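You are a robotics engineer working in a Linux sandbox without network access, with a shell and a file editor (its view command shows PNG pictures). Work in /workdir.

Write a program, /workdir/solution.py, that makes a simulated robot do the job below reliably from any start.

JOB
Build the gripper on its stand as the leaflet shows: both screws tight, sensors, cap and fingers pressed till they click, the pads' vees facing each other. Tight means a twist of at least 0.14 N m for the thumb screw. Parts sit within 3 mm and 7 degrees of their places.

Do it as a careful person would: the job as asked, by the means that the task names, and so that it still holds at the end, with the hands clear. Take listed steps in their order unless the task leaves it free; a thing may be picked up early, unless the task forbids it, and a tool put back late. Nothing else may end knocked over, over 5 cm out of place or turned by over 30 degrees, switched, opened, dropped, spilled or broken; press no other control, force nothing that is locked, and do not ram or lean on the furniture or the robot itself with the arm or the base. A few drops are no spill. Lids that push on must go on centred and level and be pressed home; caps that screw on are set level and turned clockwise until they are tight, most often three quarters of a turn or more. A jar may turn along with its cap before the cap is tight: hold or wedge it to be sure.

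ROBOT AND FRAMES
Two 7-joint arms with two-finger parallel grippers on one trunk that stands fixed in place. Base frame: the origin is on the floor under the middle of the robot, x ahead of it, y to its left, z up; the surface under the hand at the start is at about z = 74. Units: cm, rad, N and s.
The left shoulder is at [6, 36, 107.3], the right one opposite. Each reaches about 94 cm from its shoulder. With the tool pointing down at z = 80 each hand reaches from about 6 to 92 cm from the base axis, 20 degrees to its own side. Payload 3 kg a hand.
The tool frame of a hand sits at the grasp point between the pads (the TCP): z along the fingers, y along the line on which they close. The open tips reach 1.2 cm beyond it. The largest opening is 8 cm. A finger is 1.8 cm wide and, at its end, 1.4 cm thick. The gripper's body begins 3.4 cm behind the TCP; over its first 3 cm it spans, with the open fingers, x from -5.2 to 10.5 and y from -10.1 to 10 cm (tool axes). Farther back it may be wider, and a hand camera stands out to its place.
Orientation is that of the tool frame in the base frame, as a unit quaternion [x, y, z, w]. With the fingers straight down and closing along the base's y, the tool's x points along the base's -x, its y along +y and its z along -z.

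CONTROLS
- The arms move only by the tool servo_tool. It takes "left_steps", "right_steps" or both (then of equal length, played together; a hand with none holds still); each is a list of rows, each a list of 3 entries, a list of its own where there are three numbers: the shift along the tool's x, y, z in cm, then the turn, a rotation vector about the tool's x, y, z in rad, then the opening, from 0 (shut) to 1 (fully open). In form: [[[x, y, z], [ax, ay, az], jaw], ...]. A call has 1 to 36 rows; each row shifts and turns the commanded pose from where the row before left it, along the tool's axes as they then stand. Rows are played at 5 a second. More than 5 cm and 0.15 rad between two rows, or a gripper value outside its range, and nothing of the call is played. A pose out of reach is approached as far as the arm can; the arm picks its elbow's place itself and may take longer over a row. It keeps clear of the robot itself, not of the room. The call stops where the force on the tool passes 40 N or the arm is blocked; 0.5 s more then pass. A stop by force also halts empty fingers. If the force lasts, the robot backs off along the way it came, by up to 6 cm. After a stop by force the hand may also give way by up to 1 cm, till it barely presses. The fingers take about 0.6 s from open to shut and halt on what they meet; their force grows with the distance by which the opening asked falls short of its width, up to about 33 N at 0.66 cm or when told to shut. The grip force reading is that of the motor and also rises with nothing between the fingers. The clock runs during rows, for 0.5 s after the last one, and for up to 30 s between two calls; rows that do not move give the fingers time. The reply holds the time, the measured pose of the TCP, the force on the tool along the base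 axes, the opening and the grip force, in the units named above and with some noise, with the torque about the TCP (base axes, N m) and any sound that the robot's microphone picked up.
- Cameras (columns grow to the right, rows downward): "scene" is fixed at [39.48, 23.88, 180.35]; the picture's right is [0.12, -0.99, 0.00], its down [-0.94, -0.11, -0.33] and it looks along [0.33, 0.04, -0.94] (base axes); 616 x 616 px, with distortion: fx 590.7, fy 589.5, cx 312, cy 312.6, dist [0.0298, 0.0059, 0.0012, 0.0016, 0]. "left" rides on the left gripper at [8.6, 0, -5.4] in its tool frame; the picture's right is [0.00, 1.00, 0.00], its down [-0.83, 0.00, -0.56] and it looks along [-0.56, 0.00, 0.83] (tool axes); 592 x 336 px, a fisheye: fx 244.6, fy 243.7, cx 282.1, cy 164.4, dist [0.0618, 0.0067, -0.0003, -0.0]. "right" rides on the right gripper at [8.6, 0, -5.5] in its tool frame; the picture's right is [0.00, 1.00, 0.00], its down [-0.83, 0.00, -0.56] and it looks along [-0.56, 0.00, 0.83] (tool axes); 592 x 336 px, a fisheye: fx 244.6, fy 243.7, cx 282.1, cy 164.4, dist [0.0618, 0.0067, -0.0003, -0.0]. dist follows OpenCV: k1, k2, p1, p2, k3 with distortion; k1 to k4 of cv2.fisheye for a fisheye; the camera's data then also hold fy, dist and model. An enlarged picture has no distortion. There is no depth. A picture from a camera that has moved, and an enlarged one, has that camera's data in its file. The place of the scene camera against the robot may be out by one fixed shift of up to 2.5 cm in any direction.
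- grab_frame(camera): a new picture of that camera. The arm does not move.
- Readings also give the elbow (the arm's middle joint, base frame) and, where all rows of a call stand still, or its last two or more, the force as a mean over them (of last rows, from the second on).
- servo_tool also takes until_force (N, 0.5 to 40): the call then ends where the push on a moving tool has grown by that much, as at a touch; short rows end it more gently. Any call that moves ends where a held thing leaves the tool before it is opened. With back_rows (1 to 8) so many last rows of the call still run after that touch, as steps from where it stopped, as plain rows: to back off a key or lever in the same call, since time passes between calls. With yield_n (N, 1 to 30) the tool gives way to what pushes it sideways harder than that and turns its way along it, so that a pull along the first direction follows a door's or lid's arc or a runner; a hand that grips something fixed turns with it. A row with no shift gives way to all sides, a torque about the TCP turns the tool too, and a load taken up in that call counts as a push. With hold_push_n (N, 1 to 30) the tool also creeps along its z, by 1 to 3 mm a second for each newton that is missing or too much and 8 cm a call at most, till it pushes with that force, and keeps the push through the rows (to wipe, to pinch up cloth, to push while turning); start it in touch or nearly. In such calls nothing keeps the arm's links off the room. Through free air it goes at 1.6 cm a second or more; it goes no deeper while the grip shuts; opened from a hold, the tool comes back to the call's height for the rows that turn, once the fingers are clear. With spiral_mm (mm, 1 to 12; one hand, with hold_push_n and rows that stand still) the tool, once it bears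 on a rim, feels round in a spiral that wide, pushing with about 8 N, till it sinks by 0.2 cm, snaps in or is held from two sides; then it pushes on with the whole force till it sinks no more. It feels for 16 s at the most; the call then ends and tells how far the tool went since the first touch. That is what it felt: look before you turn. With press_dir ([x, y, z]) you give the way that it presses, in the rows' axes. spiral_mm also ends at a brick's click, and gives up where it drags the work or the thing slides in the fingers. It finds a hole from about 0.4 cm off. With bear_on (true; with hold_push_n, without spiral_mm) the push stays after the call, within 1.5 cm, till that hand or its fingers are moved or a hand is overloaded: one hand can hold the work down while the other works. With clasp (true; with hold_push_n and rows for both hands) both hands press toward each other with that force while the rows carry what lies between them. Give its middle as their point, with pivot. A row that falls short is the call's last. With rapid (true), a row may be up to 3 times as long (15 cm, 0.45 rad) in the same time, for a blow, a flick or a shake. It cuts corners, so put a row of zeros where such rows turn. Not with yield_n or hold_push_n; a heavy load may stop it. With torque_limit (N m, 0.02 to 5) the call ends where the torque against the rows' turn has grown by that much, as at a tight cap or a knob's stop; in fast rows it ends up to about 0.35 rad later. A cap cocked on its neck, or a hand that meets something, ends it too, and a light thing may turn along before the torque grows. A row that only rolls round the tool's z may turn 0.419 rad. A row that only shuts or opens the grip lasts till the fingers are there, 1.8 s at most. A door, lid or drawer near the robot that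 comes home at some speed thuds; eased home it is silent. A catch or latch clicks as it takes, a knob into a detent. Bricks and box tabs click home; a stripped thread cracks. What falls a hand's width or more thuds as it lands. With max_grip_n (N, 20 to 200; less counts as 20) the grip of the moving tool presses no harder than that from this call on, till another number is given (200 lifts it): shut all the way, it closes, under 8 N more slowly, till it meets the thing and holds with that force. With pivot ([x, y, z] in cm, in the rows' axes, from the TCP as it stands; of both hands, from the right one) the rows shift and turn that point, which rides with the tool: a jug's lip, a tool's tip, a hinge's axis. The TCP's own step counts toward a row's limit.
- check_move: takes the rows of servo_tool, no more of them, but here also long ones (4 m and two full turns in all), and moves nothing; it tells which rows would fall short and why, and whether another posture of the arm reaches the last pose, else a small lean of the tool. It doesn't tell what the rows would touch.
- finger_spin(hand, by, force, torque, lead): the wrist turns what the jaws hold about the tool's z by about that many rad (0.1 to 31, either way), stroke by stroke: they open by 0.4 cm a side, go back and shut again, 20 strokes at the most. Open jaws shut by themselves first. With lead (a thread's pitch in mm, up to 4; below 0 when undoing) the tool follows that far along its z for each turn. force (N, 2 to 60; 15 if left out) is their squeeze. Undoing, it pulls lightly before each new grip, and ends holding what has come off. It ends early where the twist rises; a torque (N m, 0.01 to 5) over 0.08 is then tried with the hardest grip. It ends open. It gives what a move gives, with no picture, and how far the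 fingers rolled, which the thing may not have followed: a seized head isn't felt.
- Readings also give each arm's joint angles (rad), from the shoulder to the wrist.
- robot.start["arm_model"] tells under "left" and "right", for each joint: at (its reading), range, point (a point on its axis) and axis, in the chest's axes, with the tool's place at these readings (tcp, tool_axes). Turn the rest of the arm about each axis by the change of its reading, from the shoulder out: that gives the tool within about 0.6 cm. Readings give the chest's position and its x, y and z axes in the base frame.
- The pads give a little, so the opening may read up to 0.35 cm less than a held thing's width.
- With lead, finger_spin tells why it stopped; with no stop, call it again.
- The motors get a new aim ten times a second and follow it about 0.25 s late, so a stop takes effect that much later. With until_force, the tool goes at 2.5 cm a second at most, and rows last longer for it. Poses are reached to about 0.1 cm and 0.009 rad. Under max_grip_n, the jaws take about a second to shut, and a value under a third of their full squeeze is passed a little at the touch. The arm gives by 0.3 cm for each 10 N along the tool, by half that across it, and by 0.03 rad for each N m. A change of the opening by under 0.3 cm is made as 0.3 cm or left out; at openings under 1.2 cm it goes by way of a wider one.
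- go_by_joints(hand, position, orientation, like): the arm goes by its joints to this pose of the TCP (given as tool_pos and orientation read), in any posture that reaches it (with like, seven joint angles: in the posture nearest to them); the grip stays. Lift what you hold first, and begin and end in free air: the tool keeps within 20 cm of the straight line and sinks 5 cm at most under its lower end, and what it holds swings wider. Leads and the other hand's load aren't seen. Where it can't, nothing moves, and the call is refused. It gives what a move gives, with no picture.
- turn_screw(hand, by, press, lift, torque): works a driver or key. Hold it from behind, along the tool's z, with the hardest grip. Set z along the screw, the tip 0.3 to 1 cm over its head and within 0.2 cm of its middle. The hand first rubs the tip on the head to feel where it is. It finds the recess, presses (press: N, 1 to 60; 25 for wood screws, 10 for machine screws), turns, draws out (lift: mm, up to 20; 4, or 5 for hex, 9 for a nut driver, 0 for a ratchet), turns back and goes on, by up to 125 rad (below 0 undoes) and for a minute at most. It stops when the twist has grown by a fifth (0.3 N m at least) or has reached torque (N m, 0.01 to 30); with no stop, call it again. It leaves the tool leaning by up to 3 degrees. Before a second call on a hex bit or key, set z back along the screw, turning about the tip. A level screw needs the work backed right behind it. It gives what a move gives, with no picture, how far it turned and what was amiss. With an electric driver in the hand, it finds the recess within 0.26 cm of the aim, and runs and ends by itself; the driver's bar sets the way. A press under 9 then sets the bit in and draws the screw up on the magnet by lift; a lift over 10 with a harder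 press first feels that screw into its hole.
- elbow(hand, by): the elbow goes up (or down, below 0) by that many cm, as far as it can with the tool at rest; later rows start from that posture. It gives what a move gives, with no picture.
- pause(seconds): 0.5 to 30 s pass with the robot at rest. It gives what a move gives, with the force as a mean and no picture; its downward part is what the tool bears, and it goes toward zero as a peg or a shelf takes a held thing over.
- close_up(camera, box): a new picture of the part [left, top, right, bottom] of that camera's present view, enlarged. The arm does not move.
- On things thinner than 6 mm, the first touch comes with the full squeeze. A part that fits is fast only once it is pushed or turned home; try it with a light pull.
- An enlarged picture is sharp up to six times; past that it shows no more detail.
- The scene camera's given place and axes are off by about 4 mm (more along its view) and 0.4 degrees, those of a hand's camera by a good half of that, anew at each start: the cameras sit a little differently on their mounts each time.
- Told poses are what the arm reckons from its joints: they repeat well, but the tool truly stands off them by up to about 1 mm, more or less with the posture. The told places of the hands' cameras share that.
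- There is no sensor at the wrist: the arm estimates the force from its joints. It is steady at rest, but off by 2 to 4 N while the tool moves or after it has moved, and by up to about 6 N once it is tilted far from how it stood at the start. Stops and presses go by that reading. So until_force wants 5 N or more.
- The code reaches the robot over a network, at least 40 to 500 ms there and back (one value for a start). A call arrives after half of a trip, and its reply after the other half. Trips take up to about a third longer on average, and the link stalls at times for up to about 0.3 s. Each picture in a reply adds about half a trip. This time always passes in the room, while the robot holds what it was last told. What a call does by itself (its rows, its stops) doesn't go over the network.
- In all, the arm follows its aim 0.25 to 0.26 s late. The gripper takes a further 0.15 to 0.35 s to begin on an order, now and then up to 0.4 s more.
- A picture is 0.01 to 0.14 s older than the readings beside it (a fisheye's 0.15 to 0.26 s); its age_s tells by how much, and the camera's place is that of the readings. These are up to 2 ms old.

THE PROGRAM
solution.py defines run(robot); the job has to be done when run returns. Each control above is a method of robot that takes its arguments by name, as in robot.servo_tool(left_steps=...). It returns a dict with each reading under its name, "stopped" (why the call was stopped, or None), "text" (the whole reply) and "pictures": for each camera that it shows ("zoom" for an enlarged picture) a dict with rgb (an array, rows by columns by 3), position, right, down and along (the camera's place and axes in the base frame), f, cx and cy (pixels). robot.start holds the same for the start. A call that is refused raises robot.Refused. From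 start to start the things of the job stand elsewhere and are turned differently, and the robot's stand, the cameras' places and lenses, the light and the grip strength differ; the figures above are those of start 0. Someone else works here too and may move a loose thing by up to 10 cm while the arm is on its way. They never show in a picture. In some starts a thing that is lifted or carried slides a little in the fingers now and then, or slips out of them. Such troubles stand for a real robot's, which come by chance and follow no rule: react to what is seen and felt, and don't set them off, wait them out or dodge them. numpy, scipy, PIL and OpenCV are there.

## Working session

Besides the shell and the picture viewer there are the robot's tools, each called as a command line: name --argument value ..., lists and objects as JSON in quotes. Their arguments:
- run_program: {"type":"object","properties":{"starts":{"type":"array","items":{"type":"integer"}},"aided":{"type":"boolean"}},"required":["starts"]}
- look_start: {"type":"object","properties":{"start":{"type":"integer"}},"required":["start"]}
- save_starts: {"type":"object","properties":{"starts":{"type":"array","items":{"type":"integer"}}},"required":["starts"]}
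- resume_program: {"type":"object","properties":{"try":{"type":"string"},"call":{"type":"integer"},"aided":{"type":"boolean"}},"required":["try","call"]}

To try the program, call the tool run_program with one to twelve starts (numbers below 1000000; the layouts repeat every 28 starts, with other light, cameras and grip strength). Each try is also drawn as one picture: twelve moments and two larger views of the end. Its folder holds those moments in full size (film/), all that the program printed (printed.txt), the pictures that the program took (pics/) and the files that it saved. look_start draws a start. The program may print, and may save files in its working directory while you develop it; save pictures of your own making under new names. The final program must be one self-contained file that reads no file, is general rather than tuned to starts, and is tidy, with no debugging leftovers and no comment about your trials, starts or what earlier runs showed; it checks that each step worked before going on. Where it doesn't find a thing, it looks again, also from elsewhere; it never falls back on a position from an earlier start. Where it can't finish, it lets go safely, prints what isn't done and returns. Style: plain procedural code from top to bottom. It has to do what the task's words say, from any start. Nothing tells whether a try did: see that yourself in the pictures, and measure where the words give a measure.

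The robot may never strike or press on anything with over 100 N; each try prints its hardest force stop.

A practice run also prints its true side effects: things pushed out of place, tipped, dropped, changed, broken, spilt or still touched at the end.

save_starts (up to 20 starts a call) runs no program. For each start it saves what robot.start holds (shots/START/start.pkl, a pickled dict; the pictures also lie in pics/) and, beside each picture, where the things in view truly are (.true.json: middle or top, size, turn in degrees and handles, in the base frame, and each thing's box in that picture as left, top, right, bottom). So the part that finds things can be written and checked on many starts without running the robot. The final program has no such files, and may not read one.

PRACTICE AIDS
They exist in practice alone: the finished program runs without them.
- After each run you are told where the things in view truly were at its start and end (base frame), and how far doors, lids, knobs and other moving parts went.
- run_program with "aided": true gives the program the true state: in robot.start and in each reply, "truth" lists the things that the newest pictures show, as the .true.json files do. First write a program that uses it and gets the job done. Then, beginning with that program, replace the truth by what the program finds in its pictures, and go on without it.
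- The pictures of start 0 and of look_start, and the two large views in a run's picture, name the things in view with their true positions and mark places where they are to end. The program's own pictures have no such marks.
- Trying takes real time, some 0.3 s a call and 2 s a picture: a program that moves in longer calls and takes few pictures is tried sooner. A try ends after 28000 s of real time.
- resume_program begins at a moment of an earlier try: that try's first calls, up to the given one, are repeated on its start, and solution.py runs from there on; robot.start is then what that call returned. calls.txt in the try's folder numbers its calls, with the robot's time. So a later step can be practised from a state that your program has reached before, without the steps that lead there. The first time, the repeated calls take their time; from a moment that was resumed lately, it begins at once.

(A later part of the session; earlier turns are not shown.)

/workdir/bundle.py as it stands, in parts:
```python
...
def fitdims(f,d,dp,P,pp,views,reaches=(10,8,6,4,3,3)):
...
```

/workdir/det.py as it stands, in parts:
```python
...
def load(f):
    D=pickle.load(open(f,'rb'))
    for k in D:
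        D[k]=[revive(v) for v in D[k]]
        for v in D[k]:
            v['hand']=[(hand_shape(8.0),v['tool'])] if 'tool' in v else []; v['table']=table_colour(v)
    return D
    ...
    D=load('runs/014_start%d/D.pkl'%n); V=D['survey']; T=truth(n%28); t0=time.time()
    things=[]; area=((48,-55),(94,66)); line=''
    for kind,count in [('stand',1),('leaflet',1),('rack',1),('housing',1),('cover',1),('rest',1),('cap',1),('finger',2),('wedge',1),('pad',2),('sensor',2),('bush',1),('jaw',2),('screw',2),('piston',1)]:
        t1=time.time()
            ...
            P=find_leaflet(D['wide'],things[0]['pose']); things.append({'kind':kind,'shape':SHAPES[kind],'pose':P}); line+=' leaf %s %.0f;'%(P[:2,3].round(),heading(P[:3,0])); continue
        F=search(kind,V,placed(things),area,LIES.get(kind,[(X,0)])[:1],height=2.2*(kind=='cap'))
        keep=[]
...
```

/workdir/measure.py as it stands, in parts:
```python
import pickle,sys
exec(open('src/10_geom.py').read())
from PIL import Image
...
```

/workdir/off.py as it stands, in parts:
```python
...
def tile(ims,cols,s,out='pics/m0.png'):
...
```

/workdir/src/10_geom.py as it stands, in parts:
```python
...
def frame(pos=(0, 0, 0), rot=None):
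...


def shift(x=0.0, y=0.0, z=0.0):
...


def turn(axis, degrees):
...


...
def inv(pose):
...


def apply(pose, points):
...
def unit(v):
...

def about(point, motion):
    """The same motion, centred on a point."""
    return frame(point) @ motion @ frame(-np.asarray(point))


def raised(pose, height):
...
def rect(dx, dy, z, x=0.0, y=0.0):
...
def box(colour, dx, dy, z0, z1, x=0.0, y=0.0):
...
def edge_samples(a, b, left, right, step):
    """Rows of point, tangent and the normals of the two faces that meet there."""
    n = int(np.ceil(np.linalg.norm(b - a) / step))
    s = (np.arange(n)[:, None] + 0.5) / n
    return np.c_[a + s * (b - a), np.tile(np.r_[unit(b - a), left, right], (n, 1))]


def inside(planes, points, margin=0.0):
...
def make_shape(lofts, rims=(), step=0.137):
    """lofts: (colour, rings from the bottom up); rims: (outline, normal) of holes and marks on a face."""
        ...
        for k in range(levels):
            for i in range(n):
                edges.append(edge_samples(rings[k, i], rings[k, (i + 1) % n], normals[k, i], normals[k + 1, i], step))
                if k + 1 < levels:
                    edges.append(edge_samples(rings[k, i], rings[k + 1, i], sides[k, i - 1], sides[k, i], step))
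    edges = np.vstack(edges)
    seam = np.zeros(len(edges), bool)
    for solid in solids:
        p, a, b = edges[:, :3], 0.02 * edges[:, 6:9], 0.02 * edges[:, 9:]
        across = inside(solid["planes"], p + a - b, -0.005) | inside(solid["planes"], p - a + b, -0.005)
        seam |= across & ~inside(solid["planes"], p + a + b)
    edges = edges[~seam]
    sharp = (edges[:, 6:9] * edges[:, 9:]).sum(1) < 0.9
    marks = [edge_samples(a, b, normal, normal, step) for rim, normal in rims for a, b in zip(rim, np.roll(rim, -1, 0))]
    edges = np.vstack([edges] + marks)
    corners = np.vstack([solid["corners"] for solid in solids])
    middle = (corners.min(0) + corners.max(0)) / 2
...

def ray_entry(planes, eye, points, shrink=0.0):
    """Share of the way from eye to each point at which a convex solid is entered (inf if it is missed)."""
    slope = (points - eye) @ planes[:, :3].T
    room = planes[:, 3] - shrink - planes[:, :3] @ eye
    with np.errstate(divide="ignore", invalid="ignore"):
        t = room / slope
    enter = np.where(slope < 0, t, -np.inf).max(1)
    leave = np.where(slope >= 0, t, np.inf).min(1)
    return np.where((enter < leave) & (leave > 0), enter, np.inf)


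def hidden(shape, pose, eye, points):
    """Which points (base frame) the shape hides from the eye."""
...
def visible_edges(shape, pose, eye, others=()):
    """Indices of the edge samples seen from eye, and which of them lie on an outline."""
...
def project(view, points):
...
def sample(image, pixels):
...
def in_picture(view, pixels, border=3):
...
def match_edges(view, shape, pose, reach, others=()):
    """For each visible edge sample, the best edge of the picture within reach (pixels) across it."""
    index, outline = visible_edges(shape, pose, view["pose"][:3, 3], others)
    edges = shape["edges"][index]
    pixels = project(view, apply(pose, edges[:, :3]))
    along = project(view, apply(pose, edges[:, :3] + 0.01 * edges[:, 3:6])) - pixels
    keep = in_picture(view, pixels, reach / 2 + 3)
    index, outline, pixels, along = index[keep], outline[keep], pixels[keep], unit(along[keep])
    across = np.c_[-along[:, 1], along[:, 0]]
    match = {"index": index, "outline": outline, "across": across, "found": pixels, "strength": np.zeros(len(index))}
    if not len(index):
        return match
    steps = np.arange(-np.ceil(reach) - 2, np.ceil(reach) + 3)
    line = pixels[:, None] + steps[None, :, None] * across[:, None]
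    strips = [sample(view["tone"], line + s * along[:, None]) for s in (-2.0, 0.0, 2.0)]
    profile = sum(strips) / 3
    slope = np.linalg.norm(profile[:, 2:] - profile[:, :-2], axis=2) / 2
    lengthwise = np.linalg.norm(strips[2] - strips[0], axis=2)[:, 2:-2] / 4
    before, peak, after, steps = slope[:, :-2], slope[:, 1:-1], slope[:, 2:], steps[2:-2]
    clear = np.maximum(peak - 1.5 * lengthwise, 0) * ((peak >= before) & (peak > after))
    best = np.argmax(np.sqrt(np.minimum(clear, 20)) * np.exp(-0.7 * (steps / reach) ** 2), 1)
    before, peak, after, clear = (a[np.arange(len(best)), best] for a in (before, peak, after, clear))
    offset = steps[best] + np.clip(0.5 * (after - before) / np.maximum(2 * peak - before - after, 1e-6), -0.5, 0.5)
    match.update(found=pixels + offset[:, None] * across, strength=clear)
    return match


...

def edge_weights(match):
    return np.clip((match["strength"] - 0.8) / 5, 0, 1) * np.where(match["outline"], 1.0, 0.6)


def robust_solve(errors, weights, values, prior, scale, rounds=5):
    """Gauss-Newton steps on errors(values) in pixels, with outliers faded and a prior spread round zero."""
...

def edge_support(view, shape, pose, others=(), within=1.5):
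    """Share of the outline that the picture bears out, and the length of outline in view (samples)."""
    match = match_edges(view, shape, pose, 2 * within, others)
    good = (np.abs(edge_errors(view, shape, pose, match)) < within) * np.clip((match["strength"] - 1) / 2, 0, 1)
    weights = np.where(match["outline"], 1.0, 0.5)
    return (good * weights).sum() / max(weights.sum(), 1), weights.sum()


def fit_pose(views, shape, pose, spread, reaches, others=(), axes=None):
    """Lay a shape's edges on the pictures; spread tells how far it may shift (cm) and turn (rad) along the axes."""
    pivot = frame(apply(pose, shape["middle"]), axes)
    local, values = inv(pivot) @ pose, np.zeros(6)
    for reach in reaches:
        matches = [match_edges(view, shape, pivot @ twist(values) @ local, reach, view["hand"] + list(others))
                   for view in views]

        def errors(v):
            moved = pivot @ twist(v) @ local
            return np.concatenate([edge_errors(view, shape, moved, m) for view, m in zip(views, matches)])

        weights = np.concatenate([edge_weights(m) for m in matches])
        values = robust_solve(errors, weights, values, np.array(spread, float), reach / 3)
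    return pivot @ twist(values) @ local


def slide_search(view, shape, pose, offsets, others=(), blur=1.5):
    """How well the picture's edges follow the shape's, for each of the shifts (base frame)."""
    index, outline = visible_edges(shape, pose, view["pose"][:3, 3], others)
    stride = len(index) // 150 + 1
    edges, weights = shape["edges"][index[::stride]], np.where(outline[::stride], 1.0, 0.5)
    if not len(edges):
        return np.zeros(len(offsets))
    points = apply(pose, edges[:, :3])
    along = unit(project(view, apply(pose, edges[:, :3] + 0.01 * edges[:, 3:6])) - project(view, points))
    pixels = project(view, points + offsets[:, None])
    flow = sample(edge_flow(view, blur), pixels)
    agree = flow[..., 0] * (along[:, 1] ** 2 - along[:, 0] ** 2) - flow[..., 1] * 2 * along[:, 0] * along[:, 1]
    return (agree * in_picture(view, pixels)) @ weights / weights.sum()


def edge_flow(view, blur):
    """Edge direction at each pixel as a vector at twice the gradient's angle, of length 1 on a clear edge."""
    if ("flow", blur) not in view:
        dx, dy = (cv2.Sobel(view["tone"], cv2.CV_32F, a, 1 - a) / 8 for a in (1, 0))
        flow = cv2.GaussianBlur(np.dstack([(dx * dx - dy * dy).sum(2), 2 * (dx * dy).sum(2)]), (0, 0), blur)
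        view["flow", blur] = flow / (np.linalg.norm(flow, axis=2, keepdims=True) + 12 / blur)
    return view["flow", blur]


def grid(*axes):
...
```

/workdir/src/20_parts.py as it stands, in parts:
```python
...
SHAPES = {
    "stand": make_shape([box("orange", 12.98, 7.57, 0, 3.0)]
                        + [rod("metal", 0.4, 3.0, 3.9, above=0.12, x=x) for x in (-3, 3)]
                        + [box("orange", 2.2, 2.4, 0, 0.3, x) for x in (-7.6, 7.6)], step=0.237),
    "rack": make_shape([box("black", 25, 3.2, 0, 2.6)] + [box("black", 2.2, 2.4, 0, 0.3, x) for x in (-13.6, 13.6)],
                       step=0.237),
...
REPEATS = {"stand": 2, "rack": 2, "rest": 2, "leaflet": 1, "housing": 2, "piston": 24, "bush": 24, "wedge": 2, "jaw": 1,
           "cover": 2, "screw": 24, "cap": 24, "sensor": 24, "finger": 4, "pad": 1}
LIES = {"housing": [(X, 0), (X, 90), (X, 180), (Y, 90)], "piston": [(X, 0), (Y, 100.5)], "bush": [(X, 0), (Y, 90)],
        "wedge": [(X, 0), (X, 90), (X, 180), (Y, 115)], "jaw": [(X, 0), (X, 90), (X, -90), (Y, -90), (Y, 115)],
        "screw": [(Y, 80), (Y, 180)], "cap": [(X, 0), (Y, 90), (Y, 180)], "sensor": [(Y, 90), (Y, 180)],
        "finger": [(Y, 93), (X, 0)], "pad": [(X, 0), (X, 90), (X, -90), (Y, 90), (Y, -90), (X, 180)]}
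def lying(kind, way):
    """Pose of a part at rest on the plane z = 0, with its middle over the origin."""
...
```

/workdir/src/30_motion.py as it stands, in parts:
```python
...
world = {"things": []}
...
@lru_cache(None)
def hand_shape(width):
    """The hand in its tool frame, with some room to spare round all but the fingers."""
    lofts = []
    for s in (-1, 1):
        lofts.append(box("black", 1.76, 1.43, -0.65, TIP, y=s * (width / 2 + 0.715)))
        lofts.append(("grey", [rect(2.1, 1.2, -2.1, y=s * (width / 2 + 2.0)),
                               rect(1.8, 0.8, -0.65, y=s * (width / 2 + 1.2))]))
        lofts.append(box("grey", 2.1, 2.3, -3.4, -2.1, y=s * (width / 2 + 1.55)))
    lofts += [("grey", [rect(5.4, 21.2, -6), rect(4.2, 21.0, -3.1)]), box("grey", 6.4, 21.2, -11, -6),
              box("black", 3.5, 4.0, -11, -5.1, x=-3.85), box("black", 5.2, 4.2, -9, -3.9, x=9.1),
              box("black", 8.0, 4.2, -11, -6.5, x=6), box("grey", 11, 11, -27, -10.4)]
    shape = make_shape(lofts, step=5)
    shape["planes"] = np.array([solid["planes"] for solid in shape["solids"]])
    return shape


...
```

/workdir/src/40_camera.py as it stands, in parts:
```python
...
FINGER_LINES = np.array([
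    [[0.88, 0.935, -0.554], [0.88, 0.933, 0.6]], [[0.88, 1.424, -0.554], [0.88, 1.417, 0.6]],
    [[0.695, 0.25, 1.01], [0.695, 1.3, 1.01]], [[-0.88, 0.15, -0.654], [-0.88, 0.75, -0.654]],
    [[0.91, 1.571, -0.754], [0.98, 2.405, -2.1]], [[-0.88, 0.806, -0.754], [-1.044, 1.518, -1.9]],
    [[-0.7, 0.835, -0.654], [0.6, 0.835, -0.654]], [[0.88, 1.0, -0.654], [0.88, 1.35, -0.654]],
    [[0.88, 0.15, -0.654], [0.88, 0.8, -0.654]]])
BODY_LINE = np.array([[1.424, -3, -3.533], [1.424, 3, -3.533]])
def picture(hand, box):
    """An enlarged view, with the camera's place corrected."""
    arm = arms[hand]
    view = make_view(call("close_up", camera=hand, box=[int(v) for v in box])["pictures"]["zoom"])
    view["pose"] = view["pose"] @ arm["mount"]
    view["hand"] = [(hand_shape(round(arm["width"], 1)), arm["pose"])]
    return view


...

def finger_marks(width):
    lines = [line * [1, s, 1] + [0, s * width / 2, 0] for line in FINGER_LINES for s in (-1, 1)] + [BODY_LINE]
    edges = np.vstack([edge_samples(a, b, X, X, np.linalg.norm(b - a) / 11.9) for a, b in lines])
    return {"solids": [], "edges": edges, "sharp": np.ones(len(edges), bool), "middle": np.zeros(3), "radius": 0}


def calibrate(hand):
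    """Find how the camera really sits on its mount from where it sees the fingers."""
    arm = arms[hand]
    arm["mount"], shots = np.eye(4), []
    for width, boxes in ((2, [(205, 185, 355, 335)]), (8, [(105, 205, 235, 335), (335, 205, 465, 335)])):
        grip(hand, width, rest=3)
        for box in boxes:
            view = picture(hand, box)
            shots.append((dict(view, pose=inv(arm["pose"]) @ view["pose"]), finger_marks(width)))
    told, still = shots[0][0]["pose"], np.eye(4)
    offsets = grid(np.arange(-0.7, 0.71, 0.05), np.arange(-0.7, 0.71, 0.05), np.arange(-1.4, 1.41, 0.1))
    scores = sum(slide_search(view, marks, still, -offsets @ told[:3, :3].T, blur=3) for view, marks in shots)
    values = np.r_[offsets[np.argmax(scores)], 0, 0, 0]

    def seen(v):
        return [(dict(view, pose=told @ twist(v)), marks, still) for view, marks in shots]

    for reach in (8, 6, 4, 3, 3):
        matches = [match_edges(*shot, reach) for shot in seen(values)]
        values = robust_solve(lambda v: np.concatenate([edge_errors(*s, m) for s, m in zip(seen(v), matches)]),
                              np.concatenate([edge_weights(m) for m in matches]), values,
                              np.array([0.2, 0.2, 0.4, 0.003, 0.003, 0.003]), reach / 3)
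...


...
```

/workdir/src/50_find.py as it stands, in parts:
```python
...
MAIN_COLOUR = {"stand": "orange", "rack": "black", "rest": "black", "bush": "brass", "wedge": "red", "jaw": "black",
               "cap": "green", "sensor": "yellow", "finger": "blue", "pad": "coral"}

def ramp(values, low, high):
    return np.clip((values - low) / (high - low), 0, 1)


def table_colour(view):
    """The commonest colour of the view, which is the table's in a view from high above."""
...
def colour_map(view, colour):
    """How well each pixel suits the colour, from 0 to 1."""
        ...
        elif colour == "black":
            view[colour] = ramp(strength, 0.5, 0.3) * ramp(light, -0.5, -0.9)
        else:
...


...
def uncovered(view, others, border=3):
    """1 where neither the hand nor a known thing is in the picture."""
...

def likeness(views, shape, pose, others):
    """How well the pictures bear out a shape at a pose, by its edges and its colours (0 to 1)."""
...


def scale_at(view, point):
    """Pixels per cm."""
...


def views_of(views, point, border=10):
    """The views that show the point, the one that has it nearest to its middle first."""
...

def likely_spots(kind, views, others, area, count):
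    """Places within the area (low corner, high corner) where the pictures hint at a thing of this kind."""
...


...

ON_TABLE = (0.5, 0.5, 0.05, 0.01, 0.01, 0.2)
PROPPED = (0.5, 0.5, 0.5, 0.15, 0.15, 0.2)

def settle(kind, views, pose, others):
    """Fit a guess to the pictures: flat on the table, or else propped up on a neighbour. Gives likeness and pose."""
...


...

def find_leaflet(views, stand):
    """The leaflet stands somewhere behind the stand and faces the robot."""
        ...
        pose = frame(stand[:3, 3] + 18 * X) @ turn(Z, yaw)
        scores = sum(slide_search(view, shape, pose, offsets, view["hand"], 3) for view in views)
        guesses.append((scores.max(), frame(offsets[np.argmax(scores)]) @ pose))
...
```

View /workdir/pics/d31.png

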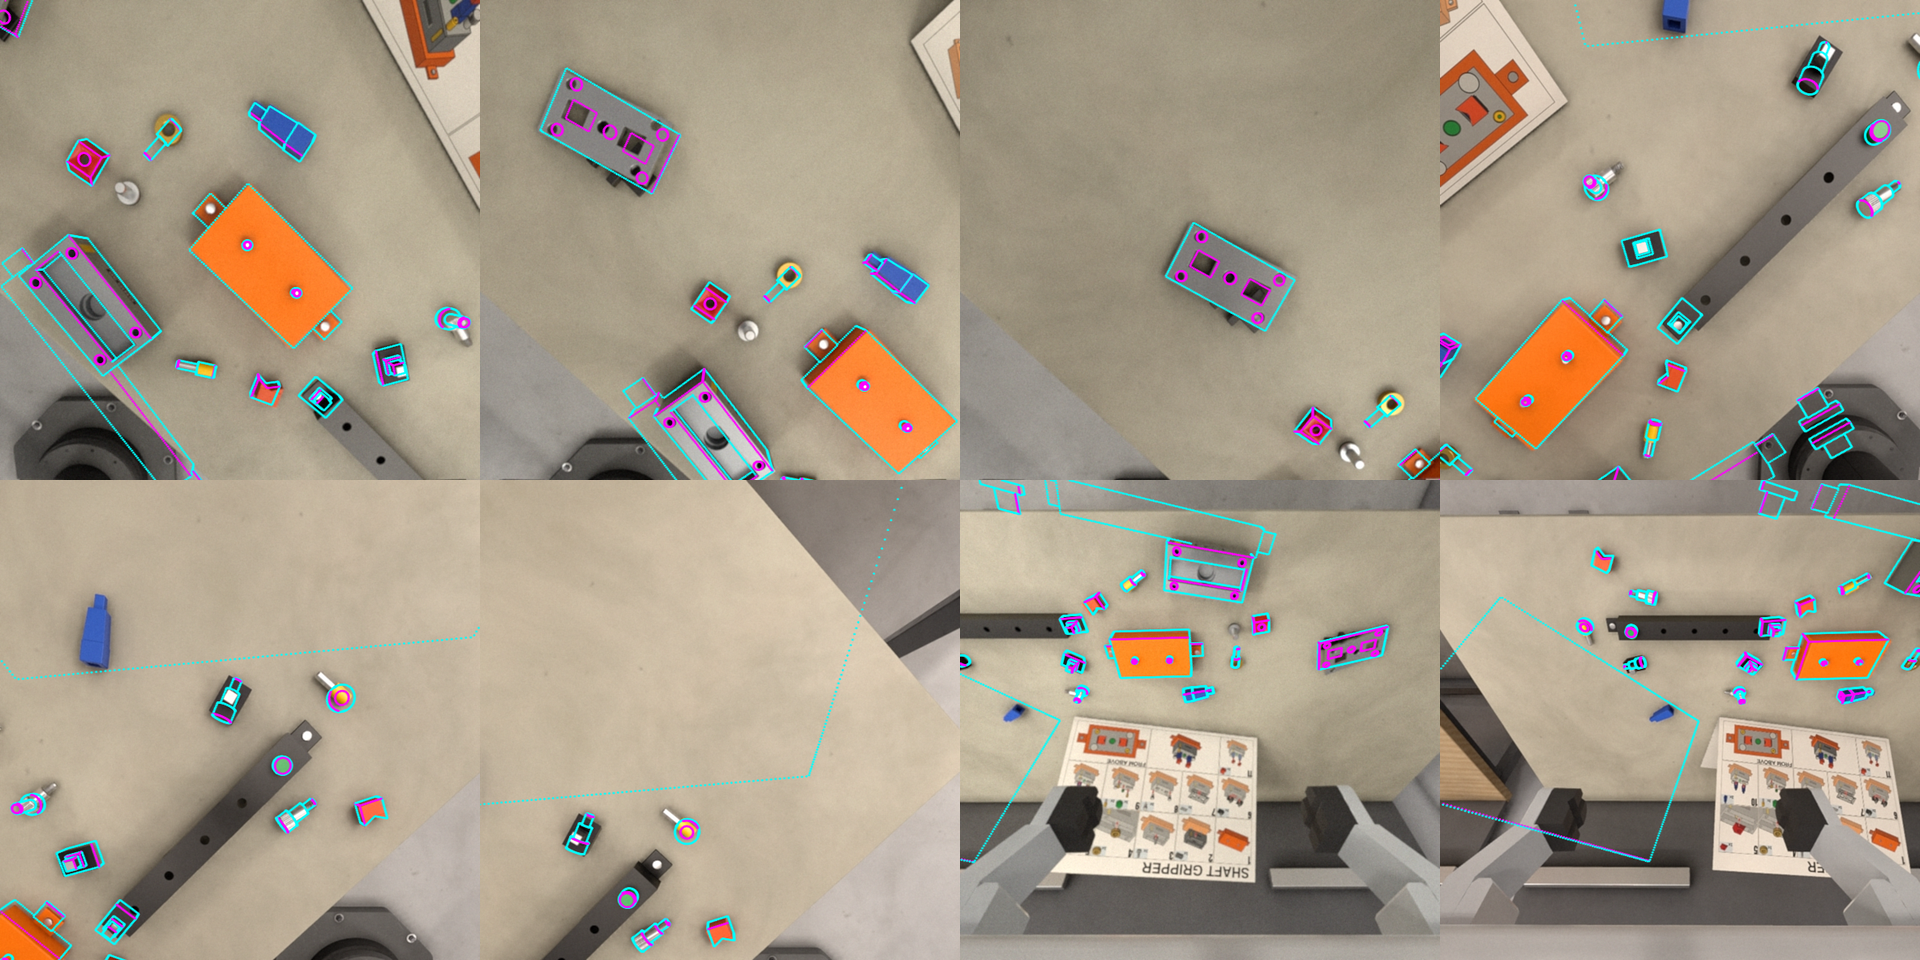

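```bash
cd /workdir && python3 - <<'E'
s=open('src/30_motion.py').read()
s=s.replace('''def hand_shape(width):
    """The hand in its tool frame, with some room to spare round all but the fingers."""''','''def hand_shape(width, whole=True):
    """The hand in its tool frame, with room to spare round all but the fingers; or only what its camera sees."""''')
s=s.replace('''    lofts += [("grey", [rect(5.4, 21.2, -6), rect(4.2, 21.0, -3.1)]), box("grey", 6.4, 21.2, -11, -6),
              box("black", 3.5, 4.0, -11, -5.1, x=-3.85), box("black", 5.2, 4.2, -9, -3.9, x=9.1),
              box("black", 8.0, 4.2, -11, -6.5, x=6), box("grey", 11, 11, -27, -10.4)]
''','''    if whole:
        lofts += [("grey", [rect(5.4, 21.2, -6), rect(4.2, 21.0, -3.1)]), box("grey", 6.4, 21.2, -11, -6),
                  box("black", 3.5, 4.0, -11, -5.1, x=-3.85), box("black", 5.2, 4.2, -9, -3.9, x=9.1),
                  box("black", 8.0, 4.2, -11, -6.5, x=6), box("grey", 11, 11, -27, -10.4)]
    else:
        lofts.append(box("grey", 3.2, 21, -8, -3.4))
''')
open('src/30_motion.py','w').write(s)
s=open('src/40_camera.py').read()
s=s.replace('hand_shape(round(arm["width"], 1)), arm','hand_shape(round(arm["width"], 1), False), arm')
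s=s.replace('''def finger_marks(width):
    lines = [line * [1, s, 1] + [0, s * width / 2, 0] for line in FINGER_LINES for s in (-1, 1)] + [BODY_LINE]
    edges = np.vstack([edge_samples(a, b, X, X, np.linalg.norm(b - a) / 11.9) for a, b in lines])
    return {"solids": [], "edges": edges, "sharp": np.ones(len(edges), bool), "middle": np.zeros(3), "radius": 0}
''','''def finger_marks(width):
    lines = [line * [1, s, 1] + [0, s * width / 2, 0] for line in FINGER_LINES for s in (-1, 1)]
    return line_shape(lines + [BODY_LINE], X, 12)
''')
open('src/40_camera.py','w').write(s)
s=open('src/10_geom.py').read()
s=s.replace('''def ray_entry(''','''def line_shape(lines, normal, count):
    """A shape of bare lines that are seen from the side of the normal."""
    edges = np.vstack([edge_samples(a, b, normal, normal, np.linalg.norm(b - a) / (count - 0.1)) for a, b in lines])
    return {"solids": [], "edges": edges, "sharp": np.ones(len(edges), bool), "middle": np.zeros(3), "radius": 0}


def ray_entry(''')
open('src/10_geom.py','w').write(s)
s=open('src/50_find.py').read()
s+='''

def find_front_edge(views):
    """The x of the table's near edge."""
    line, xs = line_shape([np.array([[0, -25, 0], [0, 35, 0]])], Z, 120), np.arange(40, 62, 0.1)
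    scores = sum(slide_search(view, line, shift(50, 0, world["table"]), grid(xs - 50, [0], [0])) for view in views)
    return xs[np.argmax(scores)]
'''
s=s.replace('ramp(light, -0.5, -0.9)','ramp(light, -0.3, -0.8)')
open('src/50_find.py','w').write(s)
s=open('det.py').read()
s=s.replace("hand_shape(8.0)","hand_shape(8.0,False)").replace("things=[]; area=((48,-55),(94,66)); line=''","fe=find_front_edge(V); things=[]; area=((fe+1,-55),(94,66)); line='front %.1f'%fe")
open('det.py','w').write(s)
E
python3 det.py 31 41 29 38 39 > /tmp/a & python3 det.py 44 52 45 50 55 > /tmp/b; wait; cat /tmp/a /tmp/b
```

```text
31 25s front 52.0 stand 0.62 /0.00; leaf [92. 11.] -101; rack 0.68 /0.39; housing 0.83 /0.23; cover 0.54(ERR 1.1) /0.00; rest 0.18 /0.13; cap /0.00; finger 0.75 0.60 /0.00; wedge 0.67 /0.00; pad 0.86 0.53 /0.00; sensor 0.56 0.41 /0.19; bush 0.70 /0.00; jaw 0.75 0.58 /0.14; screw 0.50 0.36 /0.31; piston 0.73 /0.29;
41 26s front 52.0 stand 0.72 /0.00; leaf [ 88. -16.] -88; rack 0.56 /0.46; housing 0.90 /0.27; cover 0.60(ERR 1.1) /0.00; rest 0.11 /0.09; cap /0.00; finger 0.79 0.61 /0.00; wedge 0.64 /0.00; pad 0.88 0.88 /0.00; sensor 0.69 0.63 /0.22; bush 0.72 /0.00; jaw 0.84 0.75 /0.19; screw 0.56 0.50 /0.26; piston 0.54 /0.45;
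29 25s front 57.1 stand 0.76 /0.00; leaf [96. 13.] -87; rack 0.53 /0.38; housing 0.91 /0.00; cover 0.27(ERR 5.6) /0.25; rest 0.14 /0.13; cap /0.00; finger 0.78 0.72 /0.00; wedge 0.88 /0.00; pad 0.85 0.85 /0.00; sensor 0.65 0.54 /0.20; bush 0.92 /0.00; jaw 0.77 0.73 /0.00; screw 0.56 0.49 /0.37; piston 0.89 /0.00;
38 22s front 57.2 stand 0.67 /0.00; leaf [94.  2.] -81; rack 0.62 /0.14; housing 0.89 /0.34; cover 0.91 /0.00; rest 0.76 /0.00; cap /0.00; finger 0.69 0.68 /0.00; wedge 0.73 /0.00; pad 0.67 0.59 /0.00; sensor 0.56 0.51 /0.24; bush 0.91 /0.00; jaw 0.75 0.68 /0.00; screw 0.53 0.42 /0.34; piston 0.69 /0.26;
39 23s front 52.2 stand 0.54 /0.25; leaf [85.  3.] -80; rack 0.66 /0.00; housing 0.60 /0.17; cover 0.71 /0.00; rest 0.60 /0.00; cap /0.00; finger 0.55 0.48 /0.00; wedge 0.70(ERR 0.3) /0.00; pad 0.90 0.89 /0.00; sensor 0.58 0.20(ERR 0.7) /0.19; bush 0.71 /0.00; jaw 0.63 0.60(ERR 0.3) /0.00; screw 0.53 0.51 /0.25; piston 0.55(ERR 0.3) /0.00;
44 22s front 57.1 stand 0.65 /0.00; leaf [91.  1.] -93; rack 0.41 /0.04; housing 0.79 /0.00; cover 0.24(ERR 39.8) /0.22; rest 0.75 /0.00; cap /0.00; finger 0.81 0.76 /0.00; wedge 0.88 /0.00; pad 0.87 0.82 /0.00; sensor 0.65 0.62(ERR 0.4) /0.21; bush 0.68 /0.00; jaw 0.67 0.58 /0.00; screw 0.56 0.54 /0.29; piston 0.70 /0.30;
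52 23s front 51.9 stand 0.71 /0.00; leaf [92. 27.] -93; rack 0.59 /0.28; housing 0.87 /0.00; cover 0.78(ERR 28.3) /0.59; rest 0.25 /0.15; cap /0.00; finger 0.76(ERR 0.3) 0.72(ERR 0.3) /0.00; wedge 0.72 /0.00; pad 0.83 0.58 /0.00; sensor 0.52 0.50 /0.22; bush 0.84 /0.00; jaw 0.72 0.60 /0.33; screw 0.53 0.46 /0.36; piston 0.70(ERR 0.3) /0.35;
45 21s front 57.0 stand 0.75 /0.00; leaf [96. 14.] -95; rack 0.67 /0.48; housing 0.91 /0.28; cover 0.91 /0.00; rest 0.82 /0.00; cap /0.00; finger 0.78 0.73 /0.00; wedge 0.86 /0.00; pad 0.89 0.81 /0.00; sensor 0.52 0.51 /0.24; bush 0.80 /0.00; jaw 0.78 0.71 /0.00; screw 0.53 0.53 /0.30; piston 0.79 /0.00;
50 26s front 52.0 stand 0.64 /0.00; leaf [89.  5.] -80; rack 0.57 /0.43; housing 0.74 /0.26; cover 0.97 /0.00; rest 0.75 /0.00; cap /0.00; finger 0.80 0.60 /0.00; wedge 0.73 /0.00; pad 0.87 0.85 /0.00; sensor 0.56 0.51 /0.25; bush 0.93 /0.00; jaw 0.79 0.54 /0.19; screw 0.59(ERR 0.3) 0.53 /0.38; piston 0.64 /0.00;
55 26s front 51.8 stand 0.71 /0.17; leaf [87.  5.] -88; rack 0.57 /0.41; housing 0.68 /0.14; cover 0.22(ERR 2.1) /0.18; rest 0.75 /0.02; cap /0.00; finger 0.72 0.64 /0.00; wedge 0.87 /0.00; pad 0.87 0.84(ERR 0.3) /0.00; sensor 0.46 0.45 /0.26; bush 0.66 /0.00; jaw 0.76 0.64 /0.00; screw 0.59(ERR 0.3) 0.37(ERR 1.9) /0.35; piston 0.69 /0.00;
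```

```bash
cd /workdir && python3 -c "
from PIL import Image
W=Image.new('RGB',(1920,960))
for k,(n,i) in enumerate([(29,2),(44,1),(52,1),(52,2),(55,1),(55,5),(39,3),(41,1)]):
    im=Image.open('pics/d%d.png'%n); W.paste(im.crop((480*(i%4),480*(i//4),480*(i%4)+480,480*(i//4)+480)),(480*(k%4),480*(k//4)))
W.save('pics/m0.png')"
```

```text
(no output)
```

View /workdir/pics/m0.png

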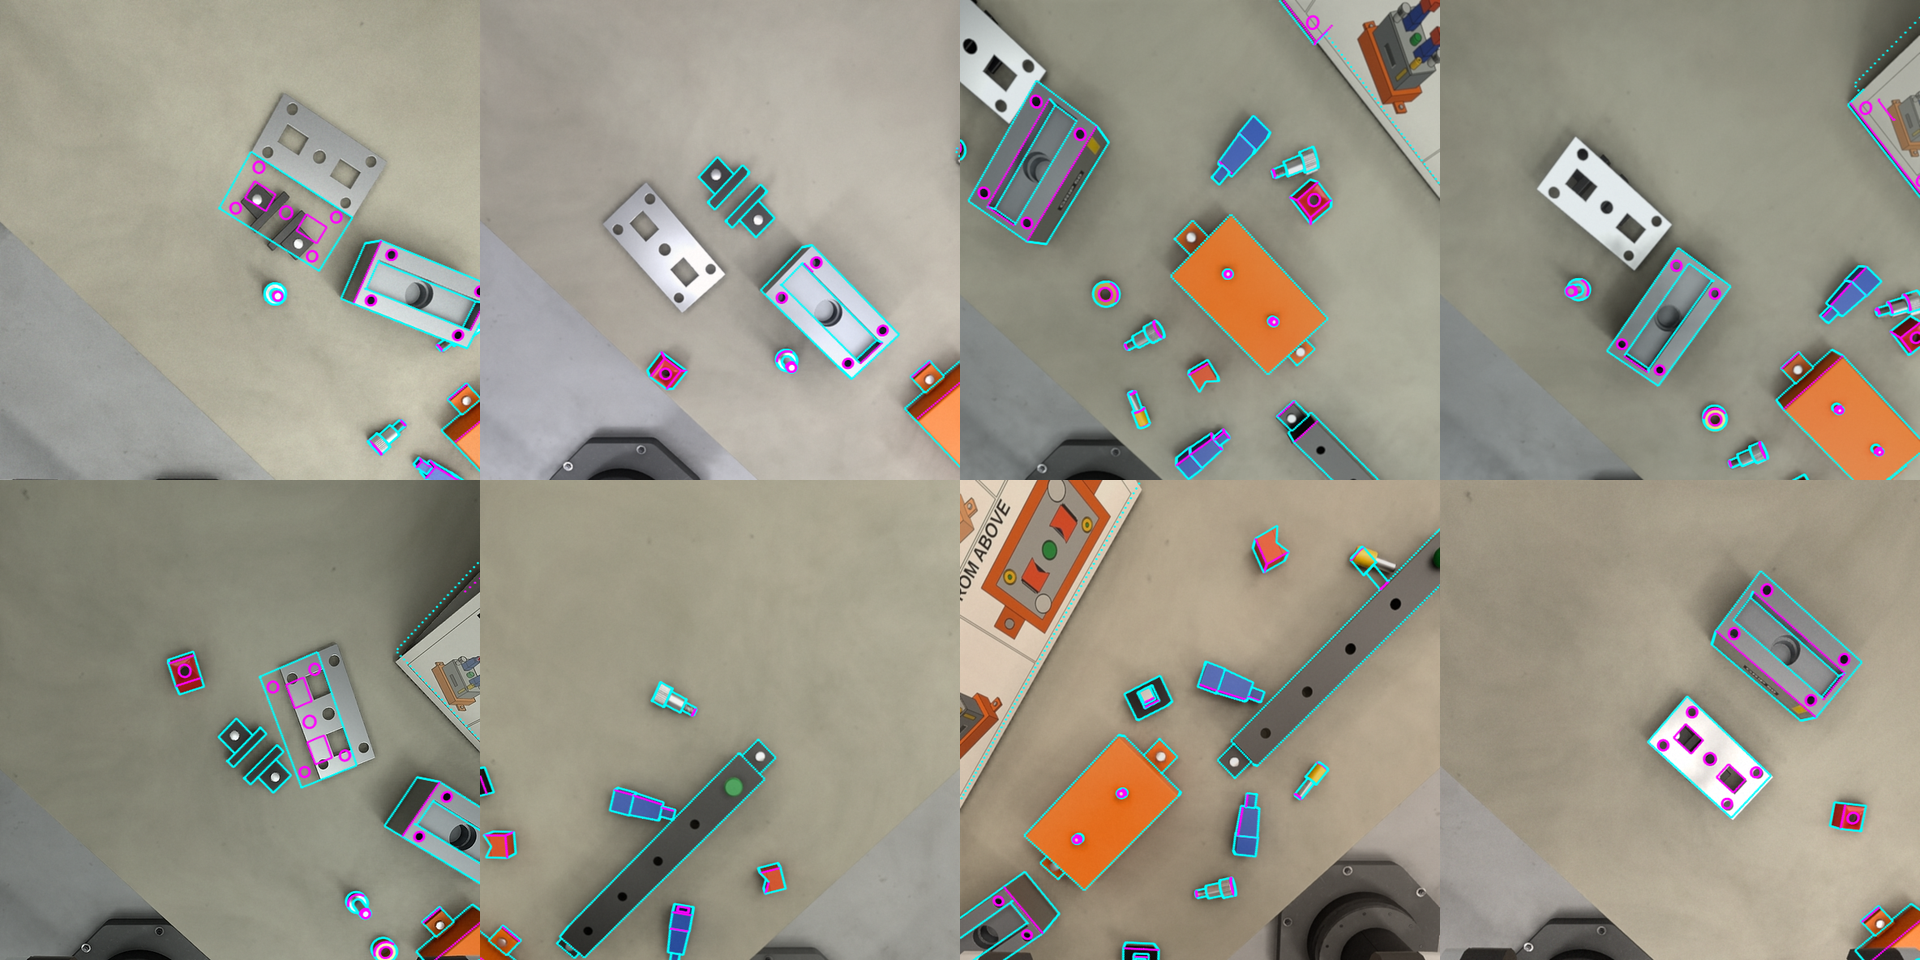

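```bash
cd /workdir && python3 - <<'E'
s=open('src/10_geom.py').read()
a=s.index('def edge_support'); b=s.index('def fit_pose')
s=s[:a]+'''def edge_support(view, shape, pose, others=(), blur=1.0):
    """Share of the shape's edges that the picture bears out, and how many of their samples are in view."""
    index, outline = visible_edges(shape, pose, view["pose"][:3, 3], others)
    pixels, along = edge_pixels(view, shape["edges"][index], pose)
    weights = np.where(outline, 1.0, 0.5) * shape["spacing"][index] * in_picture(view, pixels)
    if not weights.any():
        return 0.0, 0.0
    agree = agreement(sample(edge_flow(view, blur), pixels[None]), along)[0]
    return np.clip(agree, -0.3, 1) @ weights / weights.sum(), weights.sum()


def edge_pixels(view, edges, pose):
    pixels = project(view, apply(pose, edges[:, :3]))
    return pixels, unit(project(view, apply(pose, edges[:, :3] + 0.01 * edges[:, 3:6])) - pixels)


def agreement(flow, along):
    return flow[..., 0] * (along[:, 1] ** 2 - along[:, 0] ** 2) - flow[..., 1] * 2 * along[:, 0] * along[:, 1]


'''+s[b:]
a=s.index('def slide_search'); b=s.index('def edge_flow')
s=s[:a]+'''def slide_search(view, flow, shape, pose, offsets):
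    """How well the edges of a flow picture follow the shape's, for each of the shifts (base frame)."""
    index, outline = visible_edges(shape, pose, view["pose"][:3, 3])
    stride = len(index) // 130 + 1
    edges, weights = shape["edges"][index[::stride]], (np.where(outline, 1.0, 0.5) * shape["spacing"][index])[::stride]
    if not len(edges):
        return np.zeros(len(offsets))
    back = inv(view["pose"])
    local = apply(back @ pose, edges[:, :3]).astype(np.float32) + (offsets @ back[:3, :3].T).astype(np.float32)[:, None]
    depth = np.maximum(local[..., 2], 1e-3) / np.float32(view["f"])
    columns, rows = (local[..., k] / depth + np.float32(view["centre"][k]) for k in (0, 1))
    found = cv2.remap(flow, columns, rows, cv2.INTER_LINEAR)
    return agreement(found, edge_pixels(view, edges, pose)[1].astype(np.float32)) @ weights / weights.sum()


'''+s[b:]
s=s.replace('''    edges = shape["edges"][index]
    pixels = project(view, apply(pose, edges[:, :3]))
    along = project(view, apply(pose, edges[:, :3] + 0.01 * edges[:, 3:6])) - pixels
''','''    pixels, along = edge_pixels(view, shape["edges"][index], pose)
''').replace("pixels[keep], unit(along[keep])","pixels[keep], along[keep]")
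s=s.replace('''    match = {"index": index, "outline": outline, "across": across, "found": pixels, "strength": np.zeros(len(index))}''','''    match = {"index": index, "across": across, "found": pixels, "weights": np.zeros(len(index))}''')
s=s.replace('''    match.update(found=pixels + offset[:, None] * across, strength=clear)''','''    weights = ramp(clear, 0.8, 5.8) * np.where(outline, 1.0, 0.6) * shape["spacing"][index]
    match.update(found=pixels + offset[:, None] * across, weights=weights)''')
s=s.replace('''def edge_weights(match):
    return np.clip((match["strength"] - 0.8) / 5, 0, 1) * np.where(match["outline"], 1.0, 0.6)


''','').replace('edge_weights(m)','m["weights"]')
s=s.replace('''np.tile(np.r_[unit(b - a), left, right], (n, 1))]''','''np.tile(np.r_[unit(b - a), left, right, np.linalg.norm(b - a) / n / step], (n, 1))]''')
s=s.replace('"""Rows of point, tangent and the normals of the two faces that meet there."""','"""Rows of point, tangent, the normals of the two faces that meet there and the length (in steps) it stands for."""')
s=s.replace("edges[:, 9:]","edges[:, 9:12]").replace('shape["spacing"][index]','shape["edges"][index, 12]')
s=s.replace('''def about(point''','''def ramp(values, low, high):
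    return np.clip((values - low) / (high - low), 0, 1)


def about(point''')
open('src/10_geom.py','w').write(s)
s=open('bundle.py').read().replace('edge_weights(m)','m["weights"]'); open('bundle.py','w').write(s)
s=open('src/40_camera.py').read()
s=s.replace('edge_weights(m)','m["weights"]').replace('''sum(slide_search(view, marks, still, -offsets @ told[:3, :3].T, blur=3) for view, marks in shots)''','''sum(slide_search(view, edge_flow(view, 3), marks, still, -offsets @ told[:3, :3].T)
                 for view, marks in shots)''')
open('src/40_camera.py','w').write(s)
s=open('src/50_find.py').read()
s=s.replace('''def ramp(values, low, high):
    return np.clip((values - low) / (high - low), 0, 1)


''','')
a=s.index('def likeness'); b=s.index('def scale_at')
s=s[:a]+'''def colour_support(view, shape, pose, others):
    """Share of the shape's visible bulk that has the right colour."""
    suits, counts = [], []
    for solid in shape["solids"]:
        stride = len(solid["skin"]) // 60 + 1
        points = apply(pose, solid["skin"][::stride])
        points = points + 0.15 * (points.mean(0) - points)
        points = points[in_picture(view, project(view, points))]
        for other in others + [(dict(shape, solids=[s for s in shape["solids"] if s is not solid]), pose)]:
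            points = points[~hidden(*other, view["pose"][:3, 3], points)]
        if len(points):
            suits.append(sample(colour_map(view, solid["colour"]), project(view, points)[None]).mean())
            counts.append(len(points) * stride)
    return np.average(suits, weights=counts) if suits else 0.0


def likeness(views, shape, pose, others):
    """How well the pictures bear out a shape at a pose, by its edges and its colours (0 to 1)."""
    total = weight = 0
    for view in views:
        hiding = view["hand"] + others
        own = fit_pose([view], shape, pose, (0.1, 0.1, 0.01, 0.001, 0.001, 0.003), (4, 3), others)
        support, length = edge_support(view, shape, own, hiding)
        total += length * support * np.sqrt(colour_support(view, shape, own, hiding))
        weight += length
    whole = shape["edges"][visible_edges(shape, pose, views[0]["pose"][:3, 3])[0], 12].sum()
    return total / max(weight, 0.3 * whole)


'''+s[b:]
a=s.index('def likely_spots'); b=s.index('ON_TABLE =')
s=s[:a]+'''def likely_spots(kind, views, area, count):
    """Places within the area (low corner, high corner) where the pictures hint at a thing of this kind."""
    shape, colour = SHAPES[kind], MAIN_COLOUR.get(kind)
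    xs, ys = (np.arange(low, high, 0.4) for low, high in zip(*area))
    points = np.c_[grid(xs, ys), np.full(len(xs) * len(ys), world["table"] + min(shape["size"]) * 0.7)]
    hints, seen = np.zeros((2, len(xs), len(ys)))
    for view in views:
        hint = colour_map(view, colour or "metal") * view["open"]
        if not colour:
            hint = hint * np.linalg.norm(edge_flow(view, 1.0), axis=2)
        pixels = project(view, points).reshape(len(xs), len(ys), 2)
        hints += sample(cv2.blur(hint.astype(np.float32), (5, 5)), pixels) * in_picture(view, pixels)
        seen += in_picture(view, pixels)
    spread = min(shape["radius"], 4) / 0.4
    hints = ndimage.gaussian_filter(hints / np.maximum(seen, 1), 0.5 * spread)
    spots = []
    floor = 0.15 * hints.max() + 1e-3
    while len(spots) < count and hints.max() > floor:
        i, j = np.unravel_index(np.argmax(hints), hints.shape)
        spots.append(np.array([xs[i], ys[j], world["table"]]))
        hints[np.hypot(xs[:, None] - xs[i], ys - ys[j]) < max(shape["radius"] * 0.8, 2.2)] = 0
    return spots


def pose_guesses(kind, views, spot, ways):
    """Poses round a spot, for each way of lying and each turn the best one, with their scores."""
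    shape, guesses = SHAPES[kind], []
    step = 0.12 + 0.025 * shape["radius"]
    reach = np.arange(-9, 10) * step if shape["radius"] < 3 else np.arange(-15, 16) * step
    offsets = grid(reach, reach, [0])
    views = views_of(views, spot)[:2]
    flows = [edge_flow(view, min(round(0.6 * step * scale_at(view, spot) + 0.5), 6)) * view["open"][..., None]
             for view in views]
    for way in ways if views else []:
        span = 360 / REPEATS[kind] if way[1] % 180 == 0 else 360
        for yaw in np.arange(0, span, np.degrees(2.2 * step / shape["radius"])):
            pose = frame(spot) @ turn(Z, yaw) @ lying(kind, way)
            scores = np.mean([slide_search(view, flow, shape, pose, offsets) for view, flow in zip(views, flows)], 0)
            guesses.append((scores.max(), frame(offsets[np.argmax(scores)]) @ pose))
    return sorted(guesses, key=lambda guess: -guess[0])


'''+s[b:]
a=s.index('def settle'); b=s.index('def find_leaflet')
s=s[:a]+'''def overlap(shape, pose, others, margin):
    """Share of a shape's skin that lies within the margin of the other things."""
    points = apply(pose, shape["skin"][::3])
    return np.any([np.zeros(len(points), bool)] + [inside(solid["planes"], apply(inv(place), points), margin)
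                                                   for other, place in others for solid in other["solids"]], 0).mean()


def settle(kind, views, pose, others):
    """Fit a guess to the pictures: flat on the table, or else propped up on something. Gives likeness and pose."""
    shape = SHAPES[kind]
    middle = apply(pose, shape["middle"])
    views = views_of(views, middle, -5 * shape["radius"])[:3]
    if not views:
        return 0, pose
    others = [(s, p) for s, p in others if np.linalg.norm(apply(p, s["middle"]) - middle) < s["radius"] + 14]
    first = max((0.25 + 0.04 * shape["radius"]) * scale_at(views[0], middle), 4)
    reaches = (first, 0.6 * first + 1, 0.3 * first + 2, 3)
    fits = [fit_pose(views, shape, pose, ON_TABLE, reaches, others)]
    if kind == "cover":
        fits += [fit_pose(views, shape, raised(pose, 1) @ turn(Y, tilt), PROPPED, reaches[:1] + reaches, others)
                 for tilt in (-10, 0, 10)]
    elif kind in LIES and overlap(shape, fits[0], others, 0.2):
        fits.append(fit_pose(views, shape, fits[0], PROPPED, reaches[:1] + reaches, others))
    finds = [(likeness(views, shape, fit, others) - 0.03 * bool(k), fit) for k, fit in enumerate(fits)
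             if apply(fit, shape["corners"])[:, 2].min() > world["table"] - 0.3 and overlap(shape, fit, others, -0.2) < 0.25]
    return max(finds, key=lambda find: find[0], default=(0, pose))


def search(kind, views, others, area, ways, spots=8):
    """Likenesses and poses of what could be a thing of this kind, the best first."""
    shape = SHAPES[kind]
    for view in views:
        view["open"] = uncovered(view, others)
    guesses = [pose_guesses(kind, views, spot, ways) for spot in likely_spots(kind, views, area, spots)]
    guesses = sorted([group for group in guesses if group], key=lambda group: -group[0][0])
    finds = []
    for group in guesses:
        known = any(score > 0.5 and np.linalg.norm(apply(pose - group[0][1], shape["middle"])) < 1 for score, pose in finds)
        if group[0][0] > 0.55 * guesses[0][0][0] and not known:
            finds.append(max((settle(kind, views, pose, others) for _, pose in group[:2 + len(ways)]),
                             key=lambda find: find[0]))
    return sorted(finds, key=lambda find: -find[0])


'''+s[b:]
s=s.replace('slide_search(view, shape, pose, offsets, view["hand"], 3)','slide_search(view, edge_flow(view, 3) * uncovered(view, [])[..., None], shape, pose, offsets)\n                    ')
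s=s.replace('slide_search(view, line, shift(50, 0, world["table"]), grid(xs - 50, [0], [0])) for','slide_search(view, edge_flow(view, 1.5), line, shift(50, 0, world["table"]), grid(xs - 50, [0], [0]))\n                 for')
open('src/50_find.py','w').write(s)
s=open('det.py').read()
s=s.replace(",height=2.2*(kind=='cap')","").replace("('cap',1),","").replace("('housing',1),('cover',1),('rest',1),","").replace("('jaw',2),","('housing',1),('cover',1),('rest',1),('jaw',2),")
open('det.py','w').write(s)
E
cat > det.sh <<'E'
export OMP_NUM_THREADS=1 OPENBLAS_NUM_THREADS=1
python3 det.py 31 41 29 38 39 > /tmp/a & python3 det.py 44 52 45 50 55 > /tmp/b; wait; cat /tmp/a /tmp/b | sed 's/0\././g'
E
bash det.sh
```

```text
31 21s front 52.1 stand .85 /.00; leaf [92. 11.] -101; rack .65 /.38; finger .71 .65 /.00; wedge .81 /.00; pad .78 .72 /.00; sensor .70 .64 /.00; bush .87 /.00; housing .74 /.25; cover .77 /.00; rest .12 /.11; jaw .74 /.00; screw .46 .39 /.00; piston .80 /.00;
41 22s front 51.9 stand .85 /.00; leaf [ 88. -16.] -88; rack .54 /.40; finger .70 .64 /.00; wedge .84 /.00; pad .84 .81 /.00; sensor .71 .67 /.00; bush .88 /.00; housing .78 /.37; cover .88 /.00; rest .14 /.13; jaw .77 /.00; screw .56 .49 /.00; piston .57 /.00;
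29 17s front 57.1 stand .85 /.00; leaf [97. 13.] -80; rack .48 /.35; finger .70 .69 /.00; wedge .86 /.00; pad .79 .78 /.00; sensor .62 .59 /.00; bush .89 /.00; housing .82 /.50; cover .83 /.00; rest .75 /.00; jaw .73 .71 /.00; screw .55 .30(ERR 81.4) /.29; piston .84 /.00;
38 18s front 57.2 stand .87 /.00; leaf [94.  2.] -81; rack .55 /.40; finger .67 .61 /.00; wedge .86 /.00; pad .78 .78 /.00; sensor .60 .60 /.00; bush .88 /.00; housing .80 /.00; cover .82 /.00; rest .73 /.00; jaw .75 .75 /.00; screw .47 .44 /.31; piston .76 /.00;
39 20s front 52.2 stand .85 /.28; leaf [85.  3.] -80; rack .58 /.40; finger .68 .65 /.00; wedge .82(ERR .3) /.00; pad .82 .80 /.00; sensor .68 .66 /.00; bush .89 /.00; housing .79 /.00; cover .81 /.00; rest .71 /.00; jaw .76 .74(ERR .3) /.00; screw .59 .46 /.00; piston .69(ERR .4) /.00;
44 20s front 57.1 stand .82 /.00; leaf [91.  1.] -93; rack .51 /.39; finger .72 .70 /.00; wedge .84 /.00; pad .83 .80 /.00; sensor .72 .66(ERR .4) /.00; bush .78 /.00; housing .78 /.34; cover .89 /.00; rest .69 /.00; jaw .74 .72 /.00; screw .51 .49 /.00; piston .78 /.00;
52 18s front 51.9 stand .85 /.00; leaf [93. 26.] -88; rack .62 /.31; finger .68(ERR .3) .67(ERR .3) /.00; wedge .84 /.00; pad .81 .78 /.00; sensor .66(ERR .3) .60 /.00; bush .88 /.00; housing .79 /.37; cover .92 /.40; rest .24 /.17; jaw .27(ERR 35.2) .16(ERR 32.7) /.16; screw .50 .48 /.45; piston .85(ERR .3) /.48;
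45 17s front 57.0 stand .86 /.00; leaf [96. 14.] -95; rack .60 /.45; finger .73 .71 /.00; wedge .84 /.00; pad .83 .82 /.00; sensor .69 .67 /.00; bush .85 /.00; housing .77 /.33; cover .89 /.00; rest .78 /.00; jaw .78 .71 /.00; screw .52 .48 /.35; piston .80 /.00;
50 19s front 52.0 stand .86 /.14; leaf [89.  5.] -80; rack .53 /.39; finger .72 .70 /.00; wedge .79 /.00; pad .81 .80 /.00; sensor .67 .59 /.00; bush .89 /.00; housing .74 /.00; cover .90 /.00; rest .68 /.00; jaw .79 .72 /.00; screw .53(ERR .3) .51 /.22; piston .67 /.00;
55 19s front 51.8 stand .85 /.28; leaf [87.  5.] -88; rack .52 /.39; finger .66 .59 /.00; wedge .88 /.00; pad .82 .78(ERR .3) /.00; sensor .72 .67 /.00; bush .84 /.00; housing .81 /.00; cover .88 /.00; rest .68 /.00; jaw .76 .75 /.00; screw .58(ERR .4) .41 /.00; piston .76 /.00;
```

```bash
cd /workdir && cat > v.py <<'E'
from bundle import *
from det import load
ims=[]
f=lambda w,z0,yt,zt,yb: make_shape([('w',[rect(w,yb,z0,y=yb/2),rect(w,.3,zt,y=yt+.15)])],step=.437)
for n,k in((31,0),(44,0),(45,0),(29,1),(52,1)):
    D=load('runs/014_start%d/D.pkl'%n); P=dict(pickle.load(open('runs/014_start%d/things.pkl'%n,'rb')))['leaflet']
    if n==29: P=shift(96,13,74)@turn(Z,-87)
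    if n==52: P=shift(92,27,74)@turn(Z,-93)
    ims.append(fitdims(f,[42.4,.01,15.5,25.5,20],[.5,.01,2,2,4],P,[1,1,.01,.001,.001,.05],D['wide']+D['survey'],(20,14,10,8,6,4,3))[1])
tile(ims[:4],4,480)
E
python3 v.py
```

```text
[42.55  0.01 15.36 26.21 -0.12] [91.61 11.3  74.17] -101.05901490289287 [0.3  0.58 0.76 0.64 0.55]
[42.15  0.01 14.24 26.62 19.75] [90.91  0.77 74.07] -93.32768785466752 [0.27 0.21 0.07 0.12 0.27]
[42.6   0.01 15.3  26.36  0.13] [95.5  13.64 74.  ] -95.86314028076099 [0.38 0.31 2.18 0.45 0.19]
[42.31  0.01 14.75 26.37 17.36] [95.92 13.14 74.  ] -84.48724054399266 [0.22 0.27 0.18 0.19 0.26]
[42.03  0.01 13.89 26.85 13.73] [91.14 26.63 74.  ] -91.09316429327247 [0.36 1.06 0.13 0.29 0.29]
```

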